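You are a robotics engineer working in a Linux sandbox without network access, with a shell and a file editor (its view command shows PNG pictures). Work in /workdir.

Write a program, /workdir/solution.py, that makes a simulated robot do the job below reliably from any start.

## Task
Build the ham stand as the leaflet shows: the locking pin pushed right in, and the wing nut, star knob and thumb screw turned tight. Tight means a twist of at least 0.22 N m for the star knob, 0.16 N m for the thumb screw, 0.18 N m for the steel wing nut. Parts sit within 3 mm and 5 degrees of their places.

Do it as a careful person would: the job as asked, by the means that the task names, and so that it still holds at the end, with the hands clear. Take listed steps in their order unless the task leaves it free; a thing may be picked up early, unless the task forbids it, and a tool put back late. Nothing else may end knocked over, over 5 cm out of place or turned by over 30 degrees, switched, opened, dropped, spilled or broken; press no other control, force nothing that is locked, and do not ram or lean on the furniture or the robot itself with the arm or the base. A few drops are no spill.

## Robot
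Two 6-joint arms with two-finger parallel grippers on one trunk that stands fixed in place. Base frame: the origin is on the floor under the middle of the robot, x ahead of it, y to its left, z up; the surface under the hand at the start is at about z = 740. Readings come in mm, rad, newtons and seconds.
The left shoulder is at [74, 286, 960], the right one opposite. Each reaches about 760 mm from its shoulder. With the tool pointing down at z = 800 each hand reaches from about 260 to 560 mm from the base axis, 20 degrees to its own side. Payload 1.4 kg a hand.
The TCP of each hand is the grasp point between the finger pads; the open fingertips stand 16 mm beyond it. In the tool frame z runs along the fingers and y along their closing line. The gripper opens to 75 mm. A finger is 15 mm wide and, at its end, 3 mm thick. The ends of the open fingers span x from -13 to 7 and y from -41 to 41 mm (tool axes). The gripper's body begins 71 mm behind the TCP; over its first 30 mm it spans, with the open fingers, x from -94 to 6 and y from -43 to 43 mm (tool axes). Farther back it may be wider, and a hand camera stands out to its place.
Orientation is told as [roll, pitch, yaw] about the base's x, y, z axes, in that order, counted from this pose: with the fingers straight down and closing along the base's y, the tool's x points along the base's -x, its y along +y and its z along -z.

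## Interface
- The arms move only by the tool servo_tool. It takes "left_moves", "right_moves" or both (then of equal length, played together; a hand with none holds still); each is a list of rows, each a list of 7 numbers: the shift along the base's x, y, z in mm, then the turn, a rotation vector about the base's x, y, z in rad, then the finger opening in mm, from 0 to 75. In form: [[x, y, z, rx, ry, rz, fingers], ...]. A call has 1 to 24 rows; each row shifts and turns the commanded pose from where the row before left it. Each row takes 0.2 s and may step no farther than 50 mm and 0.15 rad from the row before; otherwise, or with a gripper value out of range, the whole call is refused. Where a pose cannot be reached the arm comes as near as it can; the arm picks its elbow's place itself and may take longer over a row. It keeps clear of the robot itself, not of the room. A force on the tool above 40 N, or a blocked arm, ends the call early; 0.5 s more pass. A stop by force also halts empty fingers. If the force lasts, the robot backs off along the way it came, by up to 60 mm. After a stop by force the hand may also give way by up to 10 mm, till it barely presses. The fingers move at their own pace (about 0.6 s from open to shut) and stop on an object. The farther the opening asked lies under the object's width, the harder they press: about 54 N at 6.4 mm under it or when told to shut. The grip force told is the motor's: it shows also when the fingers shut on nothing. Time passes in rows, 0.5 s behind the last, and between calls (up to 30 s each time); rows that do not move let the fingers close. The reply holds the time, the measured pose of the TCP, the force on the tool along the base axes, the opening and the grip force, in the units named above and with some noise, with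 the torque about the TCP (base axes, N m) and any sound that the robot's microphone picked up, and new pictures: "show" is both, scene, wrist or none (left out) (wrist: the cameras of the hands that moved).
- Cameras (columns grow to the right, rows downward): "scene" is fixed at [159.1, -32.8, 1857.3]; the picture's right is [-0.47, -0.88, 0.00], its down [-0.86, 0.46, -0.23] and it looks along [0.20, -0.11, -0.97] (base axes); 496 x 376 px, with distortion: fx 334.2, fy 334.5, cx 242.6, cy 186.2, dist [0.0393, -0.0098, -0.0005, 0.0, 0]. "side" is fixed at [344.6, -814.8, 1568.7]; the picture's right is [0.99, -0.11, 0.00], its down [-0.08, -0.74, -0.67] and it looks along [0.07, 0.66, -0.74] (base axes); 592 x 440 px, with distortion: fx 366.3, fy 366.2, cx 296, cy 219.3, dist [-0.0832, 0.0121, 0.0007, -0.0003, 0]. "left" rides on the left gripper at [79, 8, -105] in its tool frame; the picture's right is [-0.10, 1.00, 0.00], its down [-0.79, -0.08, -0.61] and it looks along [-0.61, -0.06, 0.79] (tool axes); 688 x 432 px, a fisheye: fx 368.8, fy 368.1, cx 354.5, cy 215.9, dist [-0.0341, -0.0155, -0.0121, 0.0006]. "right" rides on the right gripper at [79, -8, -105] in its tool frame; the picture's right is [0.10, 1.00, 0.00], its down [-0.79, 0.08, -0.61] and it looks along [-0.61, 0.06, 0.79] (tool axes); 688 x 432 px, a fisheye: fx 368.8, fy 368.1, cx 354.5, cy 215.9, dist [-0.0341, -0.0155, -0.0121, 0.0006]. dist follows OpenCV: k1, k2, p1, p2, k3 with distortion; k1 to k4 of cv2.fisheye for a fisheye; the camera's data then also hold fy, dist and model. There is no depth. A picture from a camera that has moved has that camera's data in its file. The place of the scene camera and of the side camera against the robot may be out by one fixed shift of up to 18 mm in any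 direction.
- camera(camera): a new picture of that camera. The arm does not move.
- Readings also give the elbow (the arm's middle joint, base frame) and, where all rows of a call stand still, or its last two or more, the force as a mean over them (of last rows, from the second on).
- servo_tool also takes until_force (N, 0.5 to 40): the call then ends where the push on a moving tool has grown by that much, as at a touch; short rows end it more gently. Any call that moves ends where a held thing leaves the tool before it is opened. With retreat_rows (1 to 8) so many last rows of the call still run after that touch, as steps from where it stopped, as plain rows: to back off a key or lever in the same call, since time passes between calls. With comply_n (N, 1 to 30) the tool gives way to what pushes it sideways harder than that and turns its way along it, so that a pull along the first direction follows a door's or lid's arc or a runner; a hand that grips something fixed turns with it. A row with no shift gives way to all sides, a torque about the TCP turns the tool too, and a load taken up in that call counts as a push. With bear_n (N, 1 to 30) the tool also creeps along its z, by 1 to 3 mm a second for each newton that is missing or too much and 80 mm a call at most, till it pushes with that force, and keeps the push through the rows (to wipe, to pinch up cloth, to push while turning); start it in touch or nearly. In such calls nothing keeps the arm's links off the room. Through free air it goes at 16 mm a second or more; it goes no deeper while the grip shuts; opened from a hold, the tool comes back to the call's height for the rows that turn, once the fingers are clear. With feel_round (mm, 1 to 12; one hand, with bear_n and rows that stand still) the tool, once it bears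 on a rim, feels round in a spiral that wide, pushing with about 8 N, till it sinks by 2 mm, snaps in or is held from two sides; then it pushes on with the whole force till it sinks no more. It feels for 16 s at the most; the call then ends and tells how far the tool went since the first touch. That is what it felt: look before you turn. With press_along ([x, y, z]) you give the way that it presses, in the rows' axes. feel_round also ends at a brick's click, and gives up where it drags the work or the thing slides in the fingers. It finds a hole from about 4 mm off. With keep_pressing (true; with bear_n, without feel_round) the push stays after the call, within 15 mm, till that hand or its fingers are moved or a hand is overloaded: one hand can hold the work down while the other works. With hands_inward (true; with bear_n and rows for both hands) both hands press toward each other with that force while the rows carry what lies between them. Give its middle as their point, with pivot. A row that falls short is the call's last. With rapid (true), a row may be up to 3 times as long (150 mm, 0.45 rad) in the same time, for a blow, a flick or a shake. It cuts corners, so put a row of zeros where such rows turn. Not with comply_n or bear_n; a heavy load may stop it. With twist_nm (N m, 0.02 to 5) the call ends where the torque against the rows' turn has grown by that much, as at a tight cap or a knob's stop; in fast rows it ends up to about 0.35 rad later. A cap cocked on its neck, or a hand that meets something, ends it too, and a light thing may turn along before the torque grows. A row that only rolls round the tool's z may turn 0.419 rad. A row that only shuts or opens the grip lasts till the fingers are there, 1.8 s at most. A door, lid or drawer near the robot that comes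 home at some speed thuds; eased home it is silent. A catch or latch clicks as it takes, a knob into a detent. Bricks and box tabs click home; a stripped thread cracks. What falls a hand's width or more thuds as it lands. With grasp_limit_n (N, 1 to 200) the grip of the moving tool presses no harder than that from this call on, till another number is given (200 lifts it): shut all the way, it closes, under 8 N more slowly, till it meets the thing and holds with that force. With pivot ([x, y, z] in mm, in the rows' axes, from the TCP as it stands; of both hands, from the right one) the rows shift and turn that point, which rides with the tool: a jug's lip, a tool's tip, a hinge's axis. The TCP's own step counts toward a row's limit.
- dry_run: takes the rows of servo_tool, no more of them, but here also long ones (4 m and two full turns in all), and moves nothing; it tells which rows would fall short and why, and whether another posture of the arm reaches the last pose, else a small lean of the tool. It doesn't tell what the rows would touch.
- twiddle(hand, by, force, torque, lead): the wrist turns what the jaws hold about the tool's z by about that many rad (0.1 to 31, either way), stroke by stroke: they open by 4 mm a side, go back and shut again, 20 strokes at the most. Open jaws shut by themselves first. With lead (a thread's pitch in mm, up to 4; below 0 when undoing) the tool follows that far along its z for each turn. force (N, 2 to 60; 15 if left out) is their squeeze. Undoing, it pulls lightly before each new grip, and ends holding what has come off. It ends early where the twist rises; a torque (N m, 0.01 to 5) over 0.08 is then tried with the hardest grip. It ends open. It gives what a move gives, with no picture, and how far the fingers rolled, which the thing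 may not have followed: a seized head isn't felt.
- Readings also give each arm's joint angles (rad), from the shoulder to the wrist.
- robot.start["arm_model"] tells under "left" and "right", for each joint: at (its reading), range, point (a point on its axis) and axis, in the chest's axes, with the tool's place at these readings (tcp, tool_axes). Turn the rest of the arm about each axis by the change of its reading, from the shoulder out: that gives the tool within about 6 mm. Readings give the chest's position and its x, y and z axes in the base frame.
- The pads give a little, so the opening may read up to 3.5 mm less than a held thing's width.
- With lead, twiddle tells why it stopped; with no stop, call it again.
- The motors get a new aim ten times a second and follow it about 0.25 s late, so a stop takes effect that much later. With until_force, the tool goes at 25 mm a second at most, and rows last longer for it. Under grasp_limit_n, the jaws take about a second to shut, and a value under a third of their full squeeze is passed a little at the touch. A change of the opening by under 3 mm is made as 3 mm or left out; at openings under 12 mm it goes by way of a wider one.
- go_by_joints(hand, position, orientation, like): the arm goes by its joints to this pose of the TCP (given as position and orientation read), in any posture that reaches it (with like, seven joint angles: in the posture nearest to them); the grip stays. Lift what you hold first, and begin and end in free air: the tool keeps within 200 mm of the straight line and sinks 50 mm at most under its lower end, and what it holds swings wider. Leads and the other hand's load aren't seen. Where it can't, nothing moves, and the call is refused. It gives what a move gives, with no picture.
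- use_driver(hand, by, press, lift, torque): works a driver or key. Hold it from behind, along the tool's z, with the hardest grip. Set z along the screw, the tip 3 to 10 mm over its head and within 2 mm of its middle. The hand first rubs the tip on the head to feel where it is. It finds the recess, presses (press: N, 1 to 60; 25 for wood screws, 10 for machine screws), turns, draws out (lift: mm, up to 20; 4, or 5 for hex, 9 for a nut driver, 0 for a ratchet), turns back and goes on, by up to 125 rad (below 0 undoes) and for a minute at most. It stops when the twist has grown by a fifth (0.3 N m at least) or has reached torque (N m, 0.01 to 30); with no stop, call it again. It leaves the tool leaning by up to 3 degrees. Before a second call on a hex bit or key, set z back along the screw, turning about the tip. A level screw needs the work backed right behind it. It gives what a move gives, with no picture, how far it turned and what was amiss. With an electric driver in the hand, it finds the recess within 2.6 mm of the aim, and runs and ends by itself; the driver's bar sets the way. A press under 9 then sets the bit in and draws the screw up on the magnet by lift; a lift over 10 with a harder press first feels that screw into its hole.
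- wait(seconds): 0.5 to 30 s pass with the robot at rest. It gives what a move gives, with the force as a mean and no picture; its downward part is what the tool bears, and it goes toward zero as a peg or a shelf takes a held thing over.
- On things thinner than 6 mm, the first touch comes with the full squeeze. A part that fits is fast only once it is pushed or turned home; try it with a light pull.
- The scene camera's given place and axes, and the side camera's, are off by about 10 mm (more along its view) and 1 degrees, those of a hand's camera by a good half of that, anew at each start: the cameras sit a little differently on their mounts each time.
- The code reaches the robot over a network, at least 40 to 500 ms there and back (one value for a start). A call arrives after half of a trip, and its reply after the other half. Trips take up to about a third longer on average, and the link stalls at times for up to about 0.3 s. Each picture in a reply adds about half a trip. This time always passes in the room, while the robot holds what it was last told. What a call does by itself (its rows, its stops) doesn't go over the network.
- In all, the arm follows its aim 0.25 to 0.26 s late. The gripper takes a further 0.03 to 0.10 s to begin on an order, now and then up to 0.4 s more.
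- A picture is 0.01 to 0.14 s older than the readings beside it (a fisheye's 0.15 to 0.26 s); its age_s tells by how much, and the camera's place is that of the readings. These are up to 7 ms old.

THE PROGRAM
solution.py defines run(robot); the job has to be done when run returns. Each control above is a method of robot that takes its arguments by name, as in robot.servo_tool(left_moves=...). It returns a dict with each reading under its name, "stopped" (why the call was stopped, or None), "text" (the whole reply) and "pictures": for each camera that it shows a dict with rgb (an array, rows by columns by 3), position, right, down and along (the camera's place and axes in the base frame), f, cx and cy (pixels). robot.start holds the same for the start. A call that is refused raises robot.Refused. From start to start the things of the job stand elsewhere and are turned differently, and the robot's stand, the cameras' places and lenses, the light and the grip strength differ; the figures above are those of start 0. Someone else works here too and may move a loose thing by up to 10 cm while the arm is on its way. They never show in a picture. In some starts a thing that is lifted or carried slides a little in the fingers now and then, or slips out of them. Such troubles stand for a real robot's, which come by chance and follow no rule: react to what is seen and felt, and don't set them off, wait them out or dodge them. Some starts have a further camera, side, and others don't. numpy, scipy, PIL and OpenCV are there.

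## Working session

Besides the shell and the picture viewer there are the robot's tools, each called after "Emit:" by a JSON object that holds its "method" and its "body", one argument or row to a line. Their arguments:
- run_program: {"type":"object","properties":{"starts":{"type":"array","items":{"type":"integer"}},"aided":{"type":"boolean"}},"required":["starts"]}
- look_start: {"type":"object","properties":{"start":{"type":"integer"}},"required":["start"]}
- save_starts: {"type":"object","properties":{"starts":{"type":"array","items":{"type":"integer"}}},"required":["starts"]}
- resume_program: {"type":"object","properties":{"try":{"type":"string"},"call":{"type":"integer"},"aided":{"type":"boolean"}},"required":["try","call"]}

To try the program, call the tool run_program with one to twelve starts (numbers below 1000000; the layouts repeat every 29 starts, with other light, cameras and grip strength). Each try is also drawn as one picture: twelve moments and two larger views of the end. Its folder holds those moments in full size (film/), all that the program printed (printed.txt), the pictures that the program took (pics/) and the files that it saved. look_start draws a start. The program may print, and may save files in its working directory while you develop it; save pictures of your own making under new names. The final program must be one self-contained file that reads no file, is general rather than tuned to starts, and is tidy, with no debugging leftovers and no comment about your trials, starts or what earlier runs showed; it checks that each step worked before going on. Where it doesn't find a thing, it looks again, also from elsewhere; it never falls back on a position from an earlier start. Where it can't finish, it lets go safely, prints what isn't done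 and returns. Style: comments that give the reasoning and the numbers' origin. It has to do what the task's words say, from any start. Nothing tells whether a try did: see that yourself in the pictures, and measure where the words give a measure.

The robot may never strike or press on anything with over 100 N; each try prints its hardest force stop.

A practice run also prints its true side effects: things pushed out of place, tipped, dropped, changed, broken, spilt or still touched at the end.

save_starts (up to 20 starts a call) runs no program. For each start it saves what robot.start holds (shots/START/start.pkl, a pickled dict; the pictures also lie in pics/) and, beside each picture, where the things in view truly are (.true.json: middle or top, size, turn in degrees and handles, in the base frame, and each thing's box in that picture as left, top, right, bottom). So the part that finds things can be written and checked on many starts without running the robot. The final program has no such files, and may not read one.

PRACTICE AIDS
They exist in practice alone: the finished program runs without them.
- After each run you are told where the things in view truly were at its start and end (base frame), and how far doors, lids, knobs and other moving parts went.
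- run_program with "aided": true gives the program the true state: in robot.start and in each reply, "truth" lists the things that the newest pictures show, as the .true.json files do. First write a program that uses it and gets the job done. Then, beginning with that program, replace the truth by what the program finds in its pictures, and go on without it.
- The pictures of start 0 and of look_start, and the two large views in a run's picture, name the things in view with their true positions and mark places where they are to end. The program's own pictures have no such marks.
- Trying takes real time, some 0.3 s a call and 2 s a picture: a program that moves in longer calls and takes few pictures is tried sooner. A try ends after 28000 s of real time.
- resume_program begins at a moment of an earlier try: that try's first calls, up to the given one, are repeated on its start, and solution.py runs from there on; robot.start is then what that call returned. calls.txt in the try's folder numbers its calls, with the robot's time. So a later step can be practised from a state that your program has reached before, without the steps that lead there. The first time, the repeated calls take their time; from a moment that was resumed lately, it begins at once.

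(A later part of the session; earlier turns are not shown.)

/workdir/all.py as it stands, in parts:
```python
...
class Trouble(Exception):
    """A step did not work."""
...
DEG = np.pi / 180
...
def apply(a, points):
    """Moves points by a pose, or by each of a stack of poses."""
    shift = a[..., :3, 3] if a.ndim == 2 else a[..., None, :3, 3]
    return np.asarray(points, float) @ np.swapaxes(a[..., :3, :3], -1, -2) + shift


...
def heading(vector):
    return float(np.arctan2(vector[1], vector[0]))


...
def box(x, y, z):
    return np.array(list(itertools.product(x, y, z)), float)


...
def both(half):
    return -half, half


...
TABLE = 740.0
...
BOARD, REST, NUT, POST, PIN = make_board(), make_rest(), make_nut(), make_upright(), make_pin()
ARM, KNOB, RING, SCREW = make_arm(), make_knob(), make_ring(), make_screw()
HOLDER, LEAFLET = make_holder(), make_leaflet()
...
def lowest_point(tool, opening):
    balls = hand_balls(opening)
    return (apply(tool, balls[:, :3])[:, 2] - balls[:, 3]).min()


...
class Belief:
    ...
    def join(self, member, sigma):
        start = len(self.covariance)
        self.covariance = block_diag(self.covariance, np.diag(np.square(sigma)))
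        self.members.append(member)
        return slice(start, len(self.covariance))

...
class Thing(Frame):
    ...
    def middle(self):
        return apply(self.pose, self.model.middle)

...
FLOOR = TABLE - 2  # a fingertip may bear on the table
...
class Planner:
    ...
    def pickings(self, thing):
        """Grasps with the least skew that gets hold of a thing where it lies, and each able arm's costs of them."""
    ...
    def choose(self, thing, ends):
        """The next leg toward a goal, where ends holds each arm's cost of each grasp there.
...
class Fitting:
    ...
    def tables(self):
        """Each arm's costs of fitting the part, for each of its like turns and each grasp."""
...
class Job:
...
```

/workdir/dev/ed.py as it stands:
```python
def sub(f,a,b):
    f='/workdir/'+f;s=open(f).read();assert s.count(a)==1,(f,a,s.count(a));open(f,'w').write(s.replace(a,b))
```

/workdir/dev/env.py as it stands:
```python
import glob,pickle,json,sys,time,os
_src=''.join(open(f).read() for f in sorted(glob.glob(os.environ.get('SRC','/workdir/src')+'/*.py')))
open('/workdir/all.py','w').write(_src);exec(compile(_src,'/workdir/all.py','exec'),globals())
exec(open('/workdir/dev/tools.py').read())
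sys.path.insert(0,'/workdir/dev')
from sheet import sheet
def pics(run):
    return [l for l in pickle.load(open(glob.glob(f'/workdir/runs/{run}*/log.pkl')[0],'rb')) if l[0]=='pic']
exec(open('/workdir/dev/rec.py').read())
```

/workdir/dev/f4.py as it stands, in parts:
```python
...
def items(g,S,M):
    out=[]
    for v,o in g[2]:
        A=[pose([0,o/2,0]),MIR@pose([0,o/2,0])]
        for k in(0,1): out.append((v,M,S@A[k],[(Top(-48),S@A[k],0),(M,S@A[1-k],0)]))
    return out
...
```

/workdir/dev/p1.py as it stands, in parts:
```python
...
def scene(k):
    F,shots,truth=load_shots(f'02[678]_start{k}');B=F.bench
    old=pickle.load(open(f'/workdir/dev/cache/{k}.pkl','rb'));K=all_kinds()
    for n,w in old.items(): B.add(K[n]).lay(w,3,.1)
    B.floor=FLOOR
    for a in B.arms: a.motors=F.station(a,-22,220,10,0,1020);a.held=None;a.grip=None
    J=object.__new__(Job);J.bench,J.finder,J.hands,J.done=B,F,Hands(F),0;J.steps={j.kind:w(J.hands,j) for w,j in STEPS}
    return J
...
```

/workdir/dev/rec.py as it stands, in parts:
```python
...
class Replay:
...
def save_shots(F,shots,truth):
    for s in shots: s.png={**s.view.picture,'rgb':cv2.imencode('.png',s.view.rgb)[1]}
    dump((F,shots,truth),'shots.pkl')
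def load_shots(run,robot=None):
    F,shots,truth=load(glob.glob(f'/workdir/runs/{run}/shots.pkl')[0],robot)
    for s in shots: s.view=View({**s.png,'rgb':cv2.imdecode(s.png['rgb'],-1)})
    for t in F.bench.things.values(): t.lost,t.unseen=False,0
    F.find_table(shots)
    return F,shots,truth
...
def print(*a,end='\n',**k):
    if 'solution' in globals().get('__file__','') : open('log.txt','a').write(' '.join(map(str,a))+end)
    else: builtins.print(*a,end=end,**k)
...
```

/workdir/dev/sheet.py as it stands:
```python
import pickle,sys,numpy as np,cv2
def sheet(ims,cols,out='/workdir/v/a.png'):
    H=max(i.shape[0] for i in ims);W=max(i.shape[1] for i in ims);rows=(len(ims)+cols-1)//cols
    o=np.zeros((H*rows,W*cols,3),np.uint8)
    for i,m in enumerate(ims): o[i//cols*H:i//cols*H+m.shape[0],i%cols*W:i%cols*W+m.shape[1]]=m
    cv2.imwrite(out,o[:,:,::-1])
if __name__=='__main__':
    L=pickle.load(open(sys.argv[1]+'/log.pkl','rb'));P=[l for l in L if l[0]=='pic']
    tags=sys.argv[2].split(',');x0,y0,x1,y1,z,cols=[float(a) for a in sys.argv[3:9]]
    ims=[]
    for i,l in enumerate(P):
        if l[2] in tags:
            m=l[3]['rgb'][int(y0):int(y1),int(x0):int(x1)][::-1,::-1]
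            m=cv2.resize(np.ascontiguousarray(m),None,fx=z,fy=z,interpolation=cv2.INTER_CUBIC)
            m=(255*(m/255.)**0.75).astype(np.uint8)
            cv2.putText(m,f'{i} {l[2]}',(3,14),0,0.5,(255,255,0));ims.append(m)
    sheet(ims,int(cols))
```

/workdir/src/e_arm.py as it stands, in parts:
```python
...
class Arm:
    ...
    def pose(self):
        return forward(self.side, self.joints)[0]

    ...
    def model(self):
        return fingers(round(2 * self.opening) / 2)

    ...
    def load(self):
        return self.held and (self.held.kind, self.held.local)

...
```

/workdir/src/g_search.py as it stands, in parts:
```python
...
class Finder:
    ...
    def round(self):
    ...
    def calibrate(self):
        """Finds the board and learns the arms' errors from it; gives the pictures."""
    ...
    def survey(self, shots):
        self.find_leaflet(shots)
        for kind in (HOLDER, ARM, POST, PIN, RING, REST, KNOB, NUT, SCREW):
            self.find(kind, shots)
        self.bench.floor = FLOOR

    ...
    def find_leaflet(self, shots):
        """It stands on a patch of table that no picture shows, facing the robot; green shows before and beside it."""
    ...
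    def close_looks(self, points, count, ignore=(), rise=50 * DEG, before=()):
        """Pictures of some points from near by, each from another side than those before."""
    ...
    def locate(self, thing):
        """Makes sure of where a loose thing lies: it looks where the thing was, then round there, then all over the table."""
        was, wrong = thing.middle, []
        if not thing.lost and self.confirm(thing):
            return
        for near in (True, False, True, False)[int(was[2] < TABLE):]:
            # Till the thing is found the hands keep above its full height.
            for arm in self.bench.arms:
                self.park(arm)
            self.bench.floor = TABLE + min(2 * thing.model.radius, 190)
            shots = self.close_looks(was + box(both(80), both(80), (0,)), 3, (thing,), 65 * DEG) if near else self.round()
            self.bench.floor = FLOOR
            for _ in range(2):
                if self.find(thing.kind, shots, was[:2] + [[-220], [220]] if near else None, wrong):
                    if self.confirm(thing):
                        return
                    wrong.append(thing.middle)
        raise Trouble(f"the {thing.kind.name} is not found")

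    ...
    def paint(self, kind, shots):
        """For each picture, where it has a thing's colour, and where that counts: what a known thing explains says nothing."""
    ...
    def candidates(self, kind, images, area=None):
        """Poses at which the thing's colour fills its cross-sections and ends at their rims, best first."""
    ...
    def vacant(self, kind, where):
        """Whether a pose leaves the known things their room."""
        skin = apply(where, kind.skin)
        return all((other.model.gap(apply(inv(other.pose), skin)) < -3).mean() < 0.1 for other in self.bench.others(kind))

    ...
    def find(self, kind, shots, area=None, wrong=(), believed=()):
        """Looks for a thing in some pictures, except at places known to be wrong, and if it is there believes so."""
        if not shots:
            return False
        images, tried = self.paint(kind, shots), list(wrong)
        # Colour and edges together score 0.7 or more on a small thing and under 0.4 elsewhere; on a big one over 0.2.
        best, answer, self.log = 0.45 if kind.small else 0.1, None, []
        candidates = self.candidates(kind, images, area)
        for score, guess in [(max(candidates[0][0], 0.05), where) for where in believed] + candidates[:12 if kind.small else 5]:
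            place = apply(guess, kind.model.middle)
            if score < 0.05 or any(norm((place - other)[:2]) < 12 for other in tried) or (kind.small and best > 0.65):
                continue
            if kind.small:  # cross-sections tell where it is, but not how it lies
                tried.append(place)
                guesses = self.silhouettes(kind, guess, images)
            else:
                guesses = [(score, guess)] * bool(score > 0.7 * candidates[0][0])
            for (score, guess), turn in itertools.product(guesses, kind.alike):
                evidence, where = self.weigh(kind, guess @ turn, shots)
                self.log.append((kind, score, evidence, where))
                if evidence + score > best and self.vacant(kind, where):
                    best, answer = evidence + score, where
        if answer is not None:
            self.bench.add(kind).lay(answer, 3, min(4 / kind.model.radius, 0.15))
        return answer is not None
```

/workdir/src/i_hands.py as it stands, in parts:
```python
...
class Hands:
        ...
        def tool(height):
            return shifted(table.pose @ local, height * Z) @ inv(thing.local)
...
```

```bash
cd /workdir; export OMP_NUM_THREADS=1; head -12 runs/068_start109/log.txt | cut -c1-400; cat > /tmp/t5.py <<'EOF'
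import sys; sys.path.insert(0,'/workdir/dev')
import env
from env import *
R=Replay(sys.argv[1]);J=Job(R);F=J.finder;shots=F.calibrate();F.find_leaflet(shots)
for kind in (HOLDER,ARM,POST):
    print(kind.name,F.find(kind,shots))
    for k,s,e,w in F.log: print('   ',round(s,2),round(e,2),apply(w,k.model.middle).round(),w[2,:3].round(1),F.vacant(k,w))
print({t.kind.name:(t.middle.round(),round(heading(t.pose[:3,0])/DEG)) for t in J.bench.things.values()})
print([(round(s,2),apply(w,POST.model.middle).round()) for s,w in F.candidates(POST,F.paint(POST,shots))[:6]])
save_shots(F,shots,R.truth);os.rename('shots.pkl',f'/workdir/runs/{sys.argv[1]}/shots.pkl')
sheet([cv2.resize(s.view.rgb[...,::-1],None,fx=.6,fy=.6) for s in shots[:12]],3)
EOF
SRC=/workdir/old/src_068 python /tmp/t5.py 068_start109 2>&1 | cut -c1-400
```

```text
prepare spiked rest 1.0
prepare wing nut 1.1
prepare locking pin 0.7
prepare wooden arm 1.0
prepare star knob 0.5
prepare hoof ring 0.8
prepare thumb screw 0.8
 rest 0,1,0 -0 | board 0,-0,3 0 | g nut 1,-1,-0 1 | right -601,-96,-740 36 | g pin -0,-2,-0 -0 | n arm -2,0,-0 0 |  knob -0,-2,0 30 |  ring -1,1,1 180 | screw 1,1,0 0 | aflet -11,6,4 4 | older 1,1,0 0 n=11
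[56] t=645  == ck begin0 call 56
confirm spiked rest 2 2 [93.8]
leg spiked rest 1.5 left w 40 skew 0.0 direct
[73] t=692  == ck hover0 call 73
holder True
    0.49 0.18 [591. 266. 762.] [0. 0. 1.] True
    0.49 0.27 [591. 266. 762.] [0. 0. 1.] True
    0.46 0.28 [591. 266. 762.] [0. 0. 1.] True
    0.46 0.19 [591. 266. 762.] [0. 0. 1.] True
    0.39 -0.27 [555. 296. 762.] [0. 0. 1.] True
    0.39 -0.26 [555. 297. 762.] [0. 0. 1.] True
    0.37 -0.24 [570. 317. 762.] [0. 0. 1.] True
    0.37 -0.23 [572. 318. 762.] [0. 0. 1.] True
    0.37 -0.05 [594. 221. 762.] [0. 0. 1.] True
    0.37 -0.07 [594. 224. 762.] [0. 0. 1.] True
wooden arm True
    0.73 0.4 [ 594. -365.  750.] [0. 0. 1.] True
    0.73 0.26 [ 594. -365.  750.] [0. 0. 1.] True
    0.72 0.26 [ 594. -365.  750.] [0. 0. 1.] True
    0.72 0.4 [ 594. -365.  750.] [0. 0. 1.] True
    0.55 0.06 [ 623. -376.  750.] [0. 0. 1.] True
    0.55 0.09 [ 622. -376.  750.] [0. 0. 1.] True
    0.54 0.09 [ 622. -376.  750.] [0. 0. 1.] True
    0.54 0.06 [ 623. -376.  750.] [0. 0. 1.] True
    0.53 0.06 [ 563. -353.  750.] [0. 0. 1.] True
    0.53 0.06 [ 565. -353.  750.] [0. 0. 1.] True
upright False
    0.32 -0.23 [613.  82. 755.] [0. 1. 0.] True
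    0.32 -0.23 [613.  82. 755.] [1. 0. 0.] True
    0.31 -0.21 [614.  87. 755.] [0. 1. 0.] True
    0.31 -0.21 [614.  87. 755.] [1. 0. 0.] True
    0.3 -0.23 [623.  98. 755.] [-1.  0.  0.] True
    0.3 -0.24 [624.  95. 755.] [-0.  1.  0.] True
    0.28 -0.21 [640. 115. 755.] [0. 1. 0.] False
    0.28 -0.21 [640. 115. 755.] [1. 0. 0.] False
    0.28 -0.24 [630. 103. 755.] [-1.  0.  0.] False
    0.28 -0.24 [630. 104. 755.] [-0.  1.  0.] False
{'spiked rest': (array([ 40., -15.,  25.]), 1), 'board': (array([426., -20., 775.]), 92), 'wing nut': (array([  5., -16.,  10.]), 1), 'upright': (array([  5., -16.,  92.]), 1), 'locking pin': (array([5., 1., 0.]), 1), 'wooden arm': (array([ 594., -365.,  750.]), 159), 'star knob': (array([  5., -16.,  12.]), 1), 'hoof ring': (array([  5., -16.,  34.]), 1), 'thumb screw': (array([  5., -16.,  32.])
[(np.float64(0.32), array([614.,  82., 755.])), (np.float64(0.31), array([614.,  87., 755.])), (np.float64(0.3), array([624.,  92., 755.])), (np.float64(0.28), array([640., 113., 755.])), (np.float64(0.28), array([630., 103., 755.])), (np.float64(0.27), array([604.,  72., 755.]))]
```

View /workdir/v/a.png

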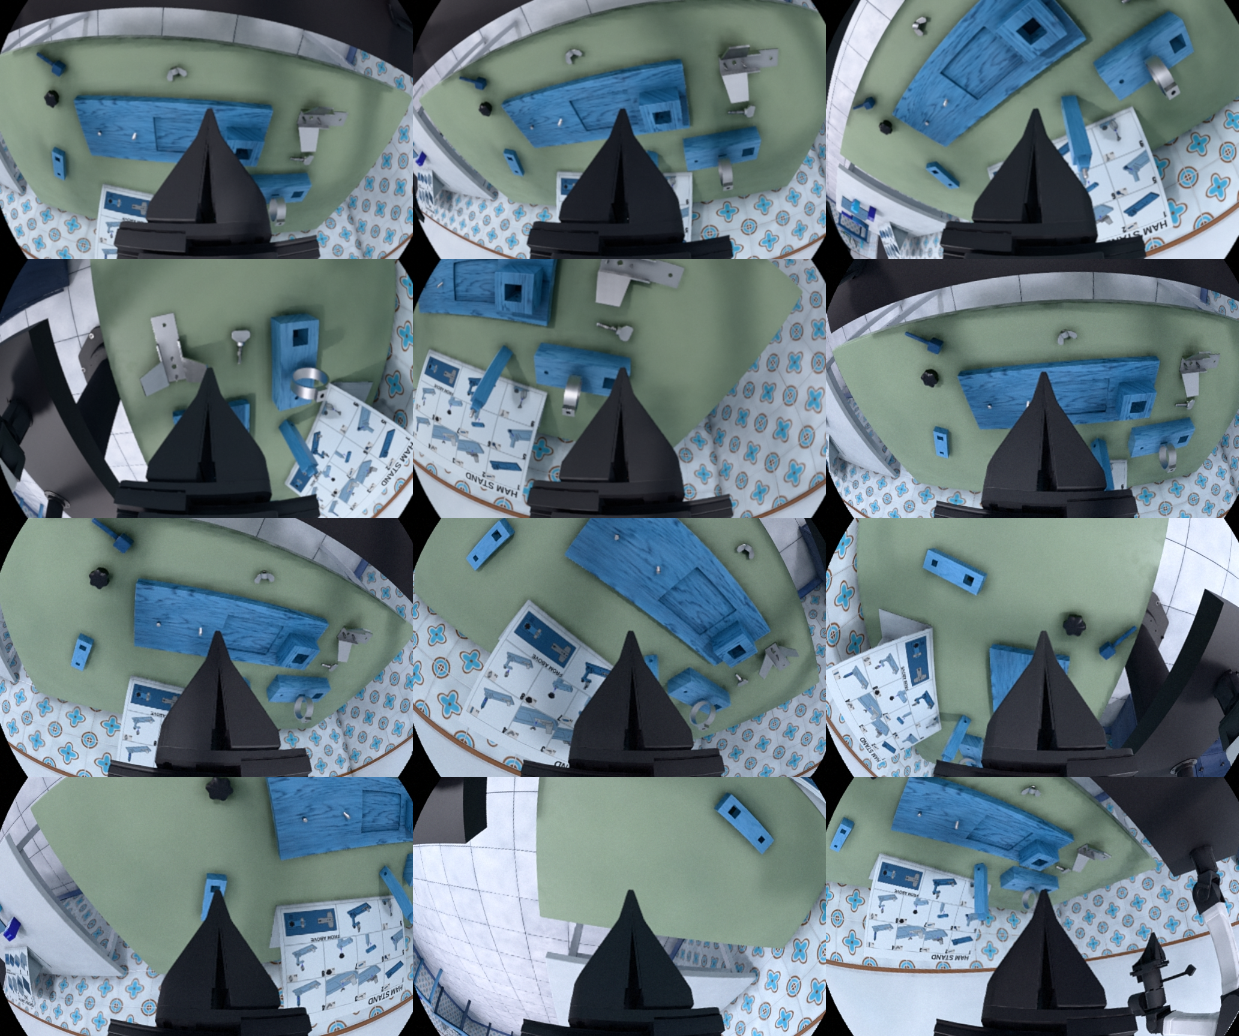

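```bash
cd /workdir; export OMP_NUM_THREADS=1; cat > /tmp/e1.py <<'EOF'
import sys,re; sys.path.insert(0,'/workdir/dev')
from ed import sub
sub('src/g_search.py','candidates[:12 if kind.small else 5]','candidates[:12 if kind.small else None]')
sub('src/g_search.py','bool(score > 0.7 * candidates[0][0])','bool(score > 0.5 * candidates[0][0])')
sub('src/g_search.py','''            self.find(kind, shots)
        self.bench.floor = FLOOR''','''            if not self.find(kind, shots) and kind is POST:  # it is too tall to go lower without knowing where
                raise Trouble("the upright is not found")
        self.bench.floor = FLOOR''')
sub('src/g_search.py','''        was, wrong = thing.middle, []
''','''        was, wrong, floor = thing.middle, [], self.bench.floor
''')
sub('src/g_search.py','''            self.bench.floor = TABLE + min(2 * thing.model.radius, 190)
            shots = self.close_looks(was + box(both(80), both(80), (0,)), 3, (thing,), 65 * DEG) if near else self.round()
            self.bench.floor = FLOOR
''','''            self.bench.floor = max(floor, TABLE + min(2 * thing.model.radius, 190))
            try:
                shots = self.close_looks(was + box(both(80), both(80), (0,)), 3, (thing,), 65 * DEG) if near else self.round()
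            finally:
                self.bench.floor = floor
''')
sub('src/g_search.py','''        for near in (True, False, True, False)[int(was[2] < TABLE):]:''','''        for near in [was[2] > TABLE, False] * 2:  # a thing that has never been seen has no place to look at''')
EOF
python /tmp/e1.py; cat > /tmp/t5.py <<'EOF'
import sys; sys.path.insert(0,'/workdir/dev')
from env import *
F,shots,truth=load_shots('068_start109')
for t in F.bench.things.values(): t.lost=t.middle[2]<700
t0=time.process_time();print(F.find(POST,shots),time.process_time()-t0)
for k,s,e,w in F.log: print('   ',round(s,2),round(e,2),apply(w,k.model.middle).round(),w[2,:3].round(1),F.vacant(k,w))
print([(round(s,2),apply(w,POST.model.middle).round()) for s,w in F.candidates(POST,F.paint(POST,shots)) if w[2,2]>.9])
EOF
python /tmp/t5.py | cut -c1-400
```

```text
True 8.454706135999999
    0.32 -0.23 [613.  82. 755.] [0. 1. 0.] True
    0.32 -0.23 [613.  82. 755.] [1. 0. 0.] True
    0.31 -0.21 [614.  87. 755.] [0. 1. 0.] True
    0.31 -0.21 [614.  87. 755.] [1. 0. 0.] True
    0.3 -0.23 [623.  98. 755.] [-1.  0.  0.] True
    0.3 -0.24 [624.  95. 755.] [-0.  1.  0.] True
    0.28 -0.21 [640. 115. 755.] [0. 1. 0.] False
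    0.28 -0.21 [640. 115. 755.] [1. 0. 0.] False
    0.28 -0.24 [630. 103. 755.] [-1.  0.  0.] False
    0.28 -0.24 [630. 104. 755.] [-0.  1.  0.] False
    0.27 -0.27 [603.  72. 755.] [-1.  0.  0.] True
    0.27 -0.26 [603.  72. 755.] [-0.  1.  0.] True
    0.26 -0.02 [606.  82. 832.] [0. 0. 1.] True
    0.26 -0.01 [606.  82. 832.] [0. 0. 1.] True
    0.26 -0.01 [604.  78. 832.] [0. 0. 1.] True
    0.26 -0.01 [604.  78. 832.] [0. 0. 1.] True
    0.25 -0.23 [582.  60. 755.] [0. 1. 0.] True
    0.25 -0.23 [581.  60. 755.] [1. 0. 0.] True
    0.25 0.24 [609.  79. 832.] [0. 0. 1.] True
    0.25 0.23 [609.  79. 832.] [0. 0. 1.] True
    0.24 -0.26 [597.  68. 755.] [-1.  0.  0.] True
    0.24 -0.26 [598.  67. 755.] [-0.  1.  0.] True
    0.24 0.23 [609.  79. 832.] [0. 0. 1.] True
    0.24 0.24 [609.  79. 832.] [0. 0. 1.] True
    0.24 -0.2 [639. 108. 755.] [0. 1. 0.] False
    0.24 -0.2 [639. 108. 755.] [1. 0. 0.] False
    0.24 -0.23 [624.  82. 755.] [-1.  0.  0.] False
    0.24 -0.23 [623.  82. 755.] [-0.  1.  0.] False
[(np.float64(0.26), array([609.,  82., 832.])), (np.float64(0.26), array([604.,  77., 832.])), (np.float64(0.25), array([609.,  77., 832.])), (np.float64(0.24), array([609.,  82., 832.])), (np.float64(0.15), array([546.,  24., 832.]))]
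```

```bash
cd /workdir; export OMP_NUM_THREADS=1; sed -i 's/0.45 if kind.small else 0.1, None/0.45 if kind.small else 0.2, None/; s/on a big one over 0.2\./on a big one over 0.3 and under 0.15./' src/g_search.py; cat dev/p1.py | head -40; cat > /tmp/t6.py <<'EOF'
import sys; sys.path.insert(0,'/workdir/dev')
import env
from env import *
from p1 import scene
J=scene(13);B=J.bench;P=J.hands.planner;t=B.things[POST]
print({t.kind.name:t.middle.round() for t in B.things.values()})
holds,costs=P.pickings(t);print(holds[0].skew,{a.name:(c.min().round(1),(c<np.inf).sum()) for a,c in costs.items()})
for a,c in costs.items():
    for i in np.argsort(c)[:5]: g=holds[i];print(c[i].round(1),g.depth,apply(g.tool,g.depth*Z).round(),(t.pose@g.tool)[:3,2].round(2))
st=J.steps[POST];tb=st.tables();ends={a:c.min(axis=0) for a,c in tb.items()};print({a.name:e.min() for a,e in ends.items()})
print(P.choose(t,ends)[2])
EOF
python /tmp/t6.py 2>&1 | cut -c1-600;  SRC=/workdir/old/src_067 python /tmp/t6.py 2>&1 | cut -c1-600 | tail -14
```

```text
# offline: prepare and swing choices on the surveyed layouts
from env import *
from multiprocessing import Pool
import io
def scene(k):
    F,shots,truth=load_shots(f'02[678]_start{k}');B=F.bench
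    old=pickle.load(open(f'/workdir/dev/cache/{k}.pkl','rb'));K=all_kinds()
    for n,w in old.items(): B.add(K[n]).lay(w,3,.1)
    B.floor=FLOOR
    for a in B.arms: a.motors=F.station(a,-22,220,10,0,1020);a.held=None;a.grip=None
    J=object.__new__(Job);J.bench,J.finder,J.hands,J.done=B,F,Hands(F),0;J.steps={j.kind:w(J.hands,j) for w,j in STEPS}
    return J
class Stop(Exception): pass
def one(k):
    global note
    J=scene(k);out=[];t0=time.process_time()
    note=lambda *a,**k: out.append(' '.join(map(str,a)).replace('prepare ','').replace('np.float64',''))
    J.hands.bring_near=lambda t: out.append('NEAR')
    J.prepare();t1=time.process_time()
    for kind in (REST,NUT,POST): s=J.steps[kind];s.thing.parent,s.thing.local=s.host,s.joint.seat
    s=J.steps[PIN]
    def stop(*a): raise Stop
    J.finder.locate=stop;s.swing=lambda a: (out.append(f'SWING {a/DEG:.0f} {s.handle(a)[0]:.1f} {s.handle(a)[1].name}'),stop())
    try: s.bring()
    except Stop: pass
    return f'{k} {t1-t0:.0f}s {time.process_time()-t1:.0f}s '+' | '.join(o[-14:] if i<8 and len(o)<20 else o for i,o in enumerate(out))
if __name__=='__main__':
  with Pool(2) as p:
    for s in p.imap(one,[int(a) for a in sys.argv[1:]] or range(29)): print(s,flush=True)
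{'board': array([486., -25., 775.]), 'leaflet': array([740., -47., 878.]), 'holder': array([530., 341., 762.]), 'wooden arm': array([ 481., -426.,  750.]), 'upright': array([782., 272., 755.]), 'locking pin': array([310., -87., 751.]), 'hoof ring': array([530., 335., 819.]), 'spiked rest': array([355., 342., 765.]), 'star knob': array([ 434., -309.,  752.]), 'wing nut': array([314.,  -3., 747.]), 'thumb screw': array([526., 215., 748.])}
0.6283185307179586 {}
{'left': np.float64(0.2139746486633028), 'right': np.float64(0.12416700518734361)}
Traceback (most recent call last):
  File "/tmp/t6.py", line 11, in <module>
    print(P.choose(t,ends)[2])
          ~~~~~~~~^^^^^^^^
  File "/workdir/all.py", line 2097, in choose
    raise Trouble(f"no hand can take the {thing.kind.name}")
env.Trouble: no hand can take the upright
{'board': array([486., -25., 775.]), 'leaflet': array([740., -47., 878.]), 'holder': array([530., 341., 762.]), 'wooden arm': array([ 481., -426.,  750.]), 'upright': array([782., 272., 755.]), 'locking pin': array([310., -87., 751.]), 'hoof ring': array([530., 335., 819.]), 'spiked rest': array([355., 342., 765.]), 'star knob': array([ 434., -309.,  752.]), 'wing nut': array([314.,  -3., 747.]), 'thumb screw': array([526., 215., 748.])}
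0.6283185307179586 {}
{'left': np.float64(0.2139746486633028), 'right': np.float64(0.12416700518734361)}
Traceback (most recent call last):
  File "/tmp/t6.py", line 11, in <module>
    print(P.choose(t,ends)[2])
          ~~~~~~~~^^^^^^^^
  File "/workdir/all.py", line 2055, in choose
    raise Trouble(f"no hand can take the {thing.kind.name}")
env.Trouble: no hand can take the upright
```

```bash
cd /workdir; export OMP_NUM_THREADS=1; cat dev/s2.py; cp -r dev/cache dev/cache_old; (python dev/s2.py "upright" "wooden arm" "holder" "locking pin" "star knob" > /tmp/s2.out 2>&1 &); cat > /tmp/t7.py <<'EOF'
import sys; sys.path.insert(0,'/workdir/dev')
import env
from env import *
def show(run,tag):
    R=Replay(run);J=load(f'/workdir/runs/{run}/ck_{tag}.pkl',R);B=J.bench;P=J.hands.planner;t=B.things[NUT]
    print(run,tag,t.middle.round(),t.pose[:3,:3].round(2).tolist(),t.parent is B.table)
    holds,costs=P.pickings(t);print('  skew',holds[0].skew,{a.name:(c.min().round(1),(c<np.inf).sum()) for a,c in costs.items()})
    for a,c in costs.items():
        for i in np.argsort(c)[:12]:
            g=holds[i]
            if c[i]<np.inf: print('  ',a.name,c[i].round(1),g.width,g.depth,g.tool[:3,2].round(2),(t.pose@g.tool)[:3,2].round(2),''.join('x' if lowest_point(s@g.tool,g.opening)>TABLE-1 else '.' for s in NUT.stands))
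show('068_start103','trouble1');show('068_start111','trouble0');show('068_start111','trouble1');show('068_start111','trouble2')
EOF
python /tmp/t7.py | cut -c1-200
```

```text
from env import *
from multiprocessing import Pool
ORDER=(LEAFLET,HOLDER,ARM,POST,PIN,RING,REST,KNOB,NUT,SCREW)
def one(k):
    F,shots,truth=load_shots(f'02[678]_start{k}');B=F.bench;t0=time.process_time();info={}
    cache=f'/workdir/dev/cache/{k}.pkl';old=pickle.load(open(cache,'rb')) if os.path.exists(cache) else {}
    for kind in ORDER:
        if KINDS and kind.name not in KINDS and kind.name in old: B.add(kind).lay(old[kind.name],3,.1)
        elif kind is LEAFLET: F.find_leaflet(shots);info[kind]=[]
        else: F.find(kind,shots);info[kind]=sorted(F.log,key=lambda e:-e[1]-e[2])
    pickle.dump({kk.name:t.pose for kk,t in B.things.items()},open(cache,'wb'))
    P=[(t,truth[TRUE_NAMES.get(t.kind.name,t.kind.name)]) for t in B.things.values() if TRUE_NAMES.get(t.kind.name,t.kind.name) in truth]
    a=np.array([t.middle[0]+1j*t.middle[1] for t,_ in P]);b=np.array([u['centre'][0]+1j*u['centre'][1] for _,u in P]);w=np.array([t.kind is not LEAFLET for t,_ in P])*1.
    for _ in range(8):
        ca,cb=w@a/w.sum(),w@b/w.sum();r=w@((b-cb)*np.conj(a-ca));r/=abs(r)+1e-9;d=(a-ca)*r+cb-b;w=1/(1+abs(d)**2/4)
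    out=[]
    def off(kind,where):
        u=truth[TRUE_NAMES.get(kind.name,kind.name)];m=apply(where,kind.model.middle);return np.hypot(abs(((m[0]+1j*m[1])-ca)*r+cb-complex(*u["centre"][:2])),m[2]-u['centre'][2])
    for kind,log in info.items():
        log=sorted(log,key=lambda e:-e[1]-e[2]);t=B.things.get(kind);u=truth[TRUE_NAMES.get(kind.name,kind.name)]
        dy=t and wrap((heading(t.pose[:3,0])+np.angle(r))/DEG-u['yaw']-30*(kind is KNOB),{KNOB:60,POST:90,NUT:180,SCREW:180,RING:180}.get(kind,360))
        if not t or off(kind,t.pose)>(20 if kind is LEAFLET else 7) or abs(dy)>(35 if kind is NUT else 8):
            out.append(f'{kind.name} dy {dy or 0:.0f} '+' '.join(f'({s:.2f} {e:.2f} {off(kind,wh):.0f})' for _,s,e,wh in log[:4]))
        elif KINDS and log: out.append(f'ok {log[0][1]:.2f} {log[0][2]:.2f}')
    return f'{k} {time.process_time()-t0:.0f}s {np.abs(B.top.planes[:,3]).round()[:4]} '+' | '.join(out)
KINDS=[a for a in sys.argv[1:] if not a.isdigit()]
if __name__=='__main__':
    os.makedirs('cache',exist_ok=True)
    with Pool(2) as p:
        for s in p.imap(one,[int(a) for a in sys.argv[1:] if a.isdigit()] or range(29)): print(s,flush=True)
068_start103 trouble1 [265. -61. 747.] [[-0.24, -0.09, -0.97], [-0.93, -0.26, 0.26], [-0.27, 0.96, -0.02]] True
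  skew 0.0 {'left': (np.float64(3.1), np.int64(1)), 'right': (np.float64(2.5), np.int64(2))}
   left 3.1 35.4 9 [ 0.28 -0.92  0.26] [-0.24  0.05 -0.97] ........
   right 2.5 35.4 9 [ 0.29 -0.95  0.13] [-0.11  0.01 -0.99] ........
   right 2.9 35.4 9 [ 0.28 -0.92  0.26] [-0.24  0.05 -0.97] ........
068_start111 trouble0 [ 259. -122.  747.] [[-0.88, -0.26, 0.4], [0.38, 0.11, 0.92], [-0.28, 0.96, 0.0]] True
  skew 0.0 {'left': (np.float64(2.7), np.int64(1)), 'right': (np.float64(2.5), np.int64(3))}
   left 2.7 35.4 9 [ 0.29 -0.96  0.  ] [-0.01  0.01 -1.  ] ........
   right 2.5 35.4 9 [ 0.29 -0.96  0.  ] [-0.01  0.01 -1.  ] ........
   right 2.8 35.4 9 [ 0.29 -0.95 -0.13] [-0.07 -0.11 -0.99] ........
   right 3.1 35.4 9 [ 0.28 -0.92 -0.26] [-0.12 -0.23 -0.97] ........
068_start111 trouble1 [249. -98. 747.] [[0.64, 0.2, 0.74], [0.7, 0.24, -0.67], [-0.31, 0.95, 0.01]] True
  skew 0.0 {'left': (np.float64(3.1), np.int64(1)), 'right': (np.float64(4.0), np.int64(2))}
   left 3.1 35.4 9 [ 0.29 -0.95 -0.13] [-0.1   0.07 -0.99] ........
   right 4.0 35.4 9 [ 0.29 -0.95 -0.13] [-0.1   0.07 -0.99] ........
   right 4.2 35.4 9 [ 0.28 -0.92 -0.26] [-0.2   0.15 -0.97] ........
068_start111 trouble2 [326. 247. 747.] [[-0.91, -0.27, 0.31], [0.3, 0.09, 0.95], [-0.29, 0.96, -0.0]] True
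  skew 0.0 {'left': (np.float64(4.4), np.int64(6))}
   left 4.4 35.4 9 [ 0.28 -0.92  0.26] [ 0.08  0.24 -0.97] ........
   left 4.6 35.4 9 [ 0.28 -0.92 -0.26] [-0.09 -0.25 -0.97] ........
   left 4.6 35.4 9 [ 0.29 -0.96  0.  ] [-0.01 -0.   -1.  ] ........
   left 4.7 35.4 9 [ 0.29 -0.95  0.13] [ 0.04  0.12 -0.99] ........
   left 5.2 35.4 9 [ 0.29 -0.95 -0.13] [-0.05 -0.13 -0.99] ........
   left 5.3 35.4 9 [ 0.29 -0.96  0.  ] [-0.01 -0.   -1.  ] ........
```

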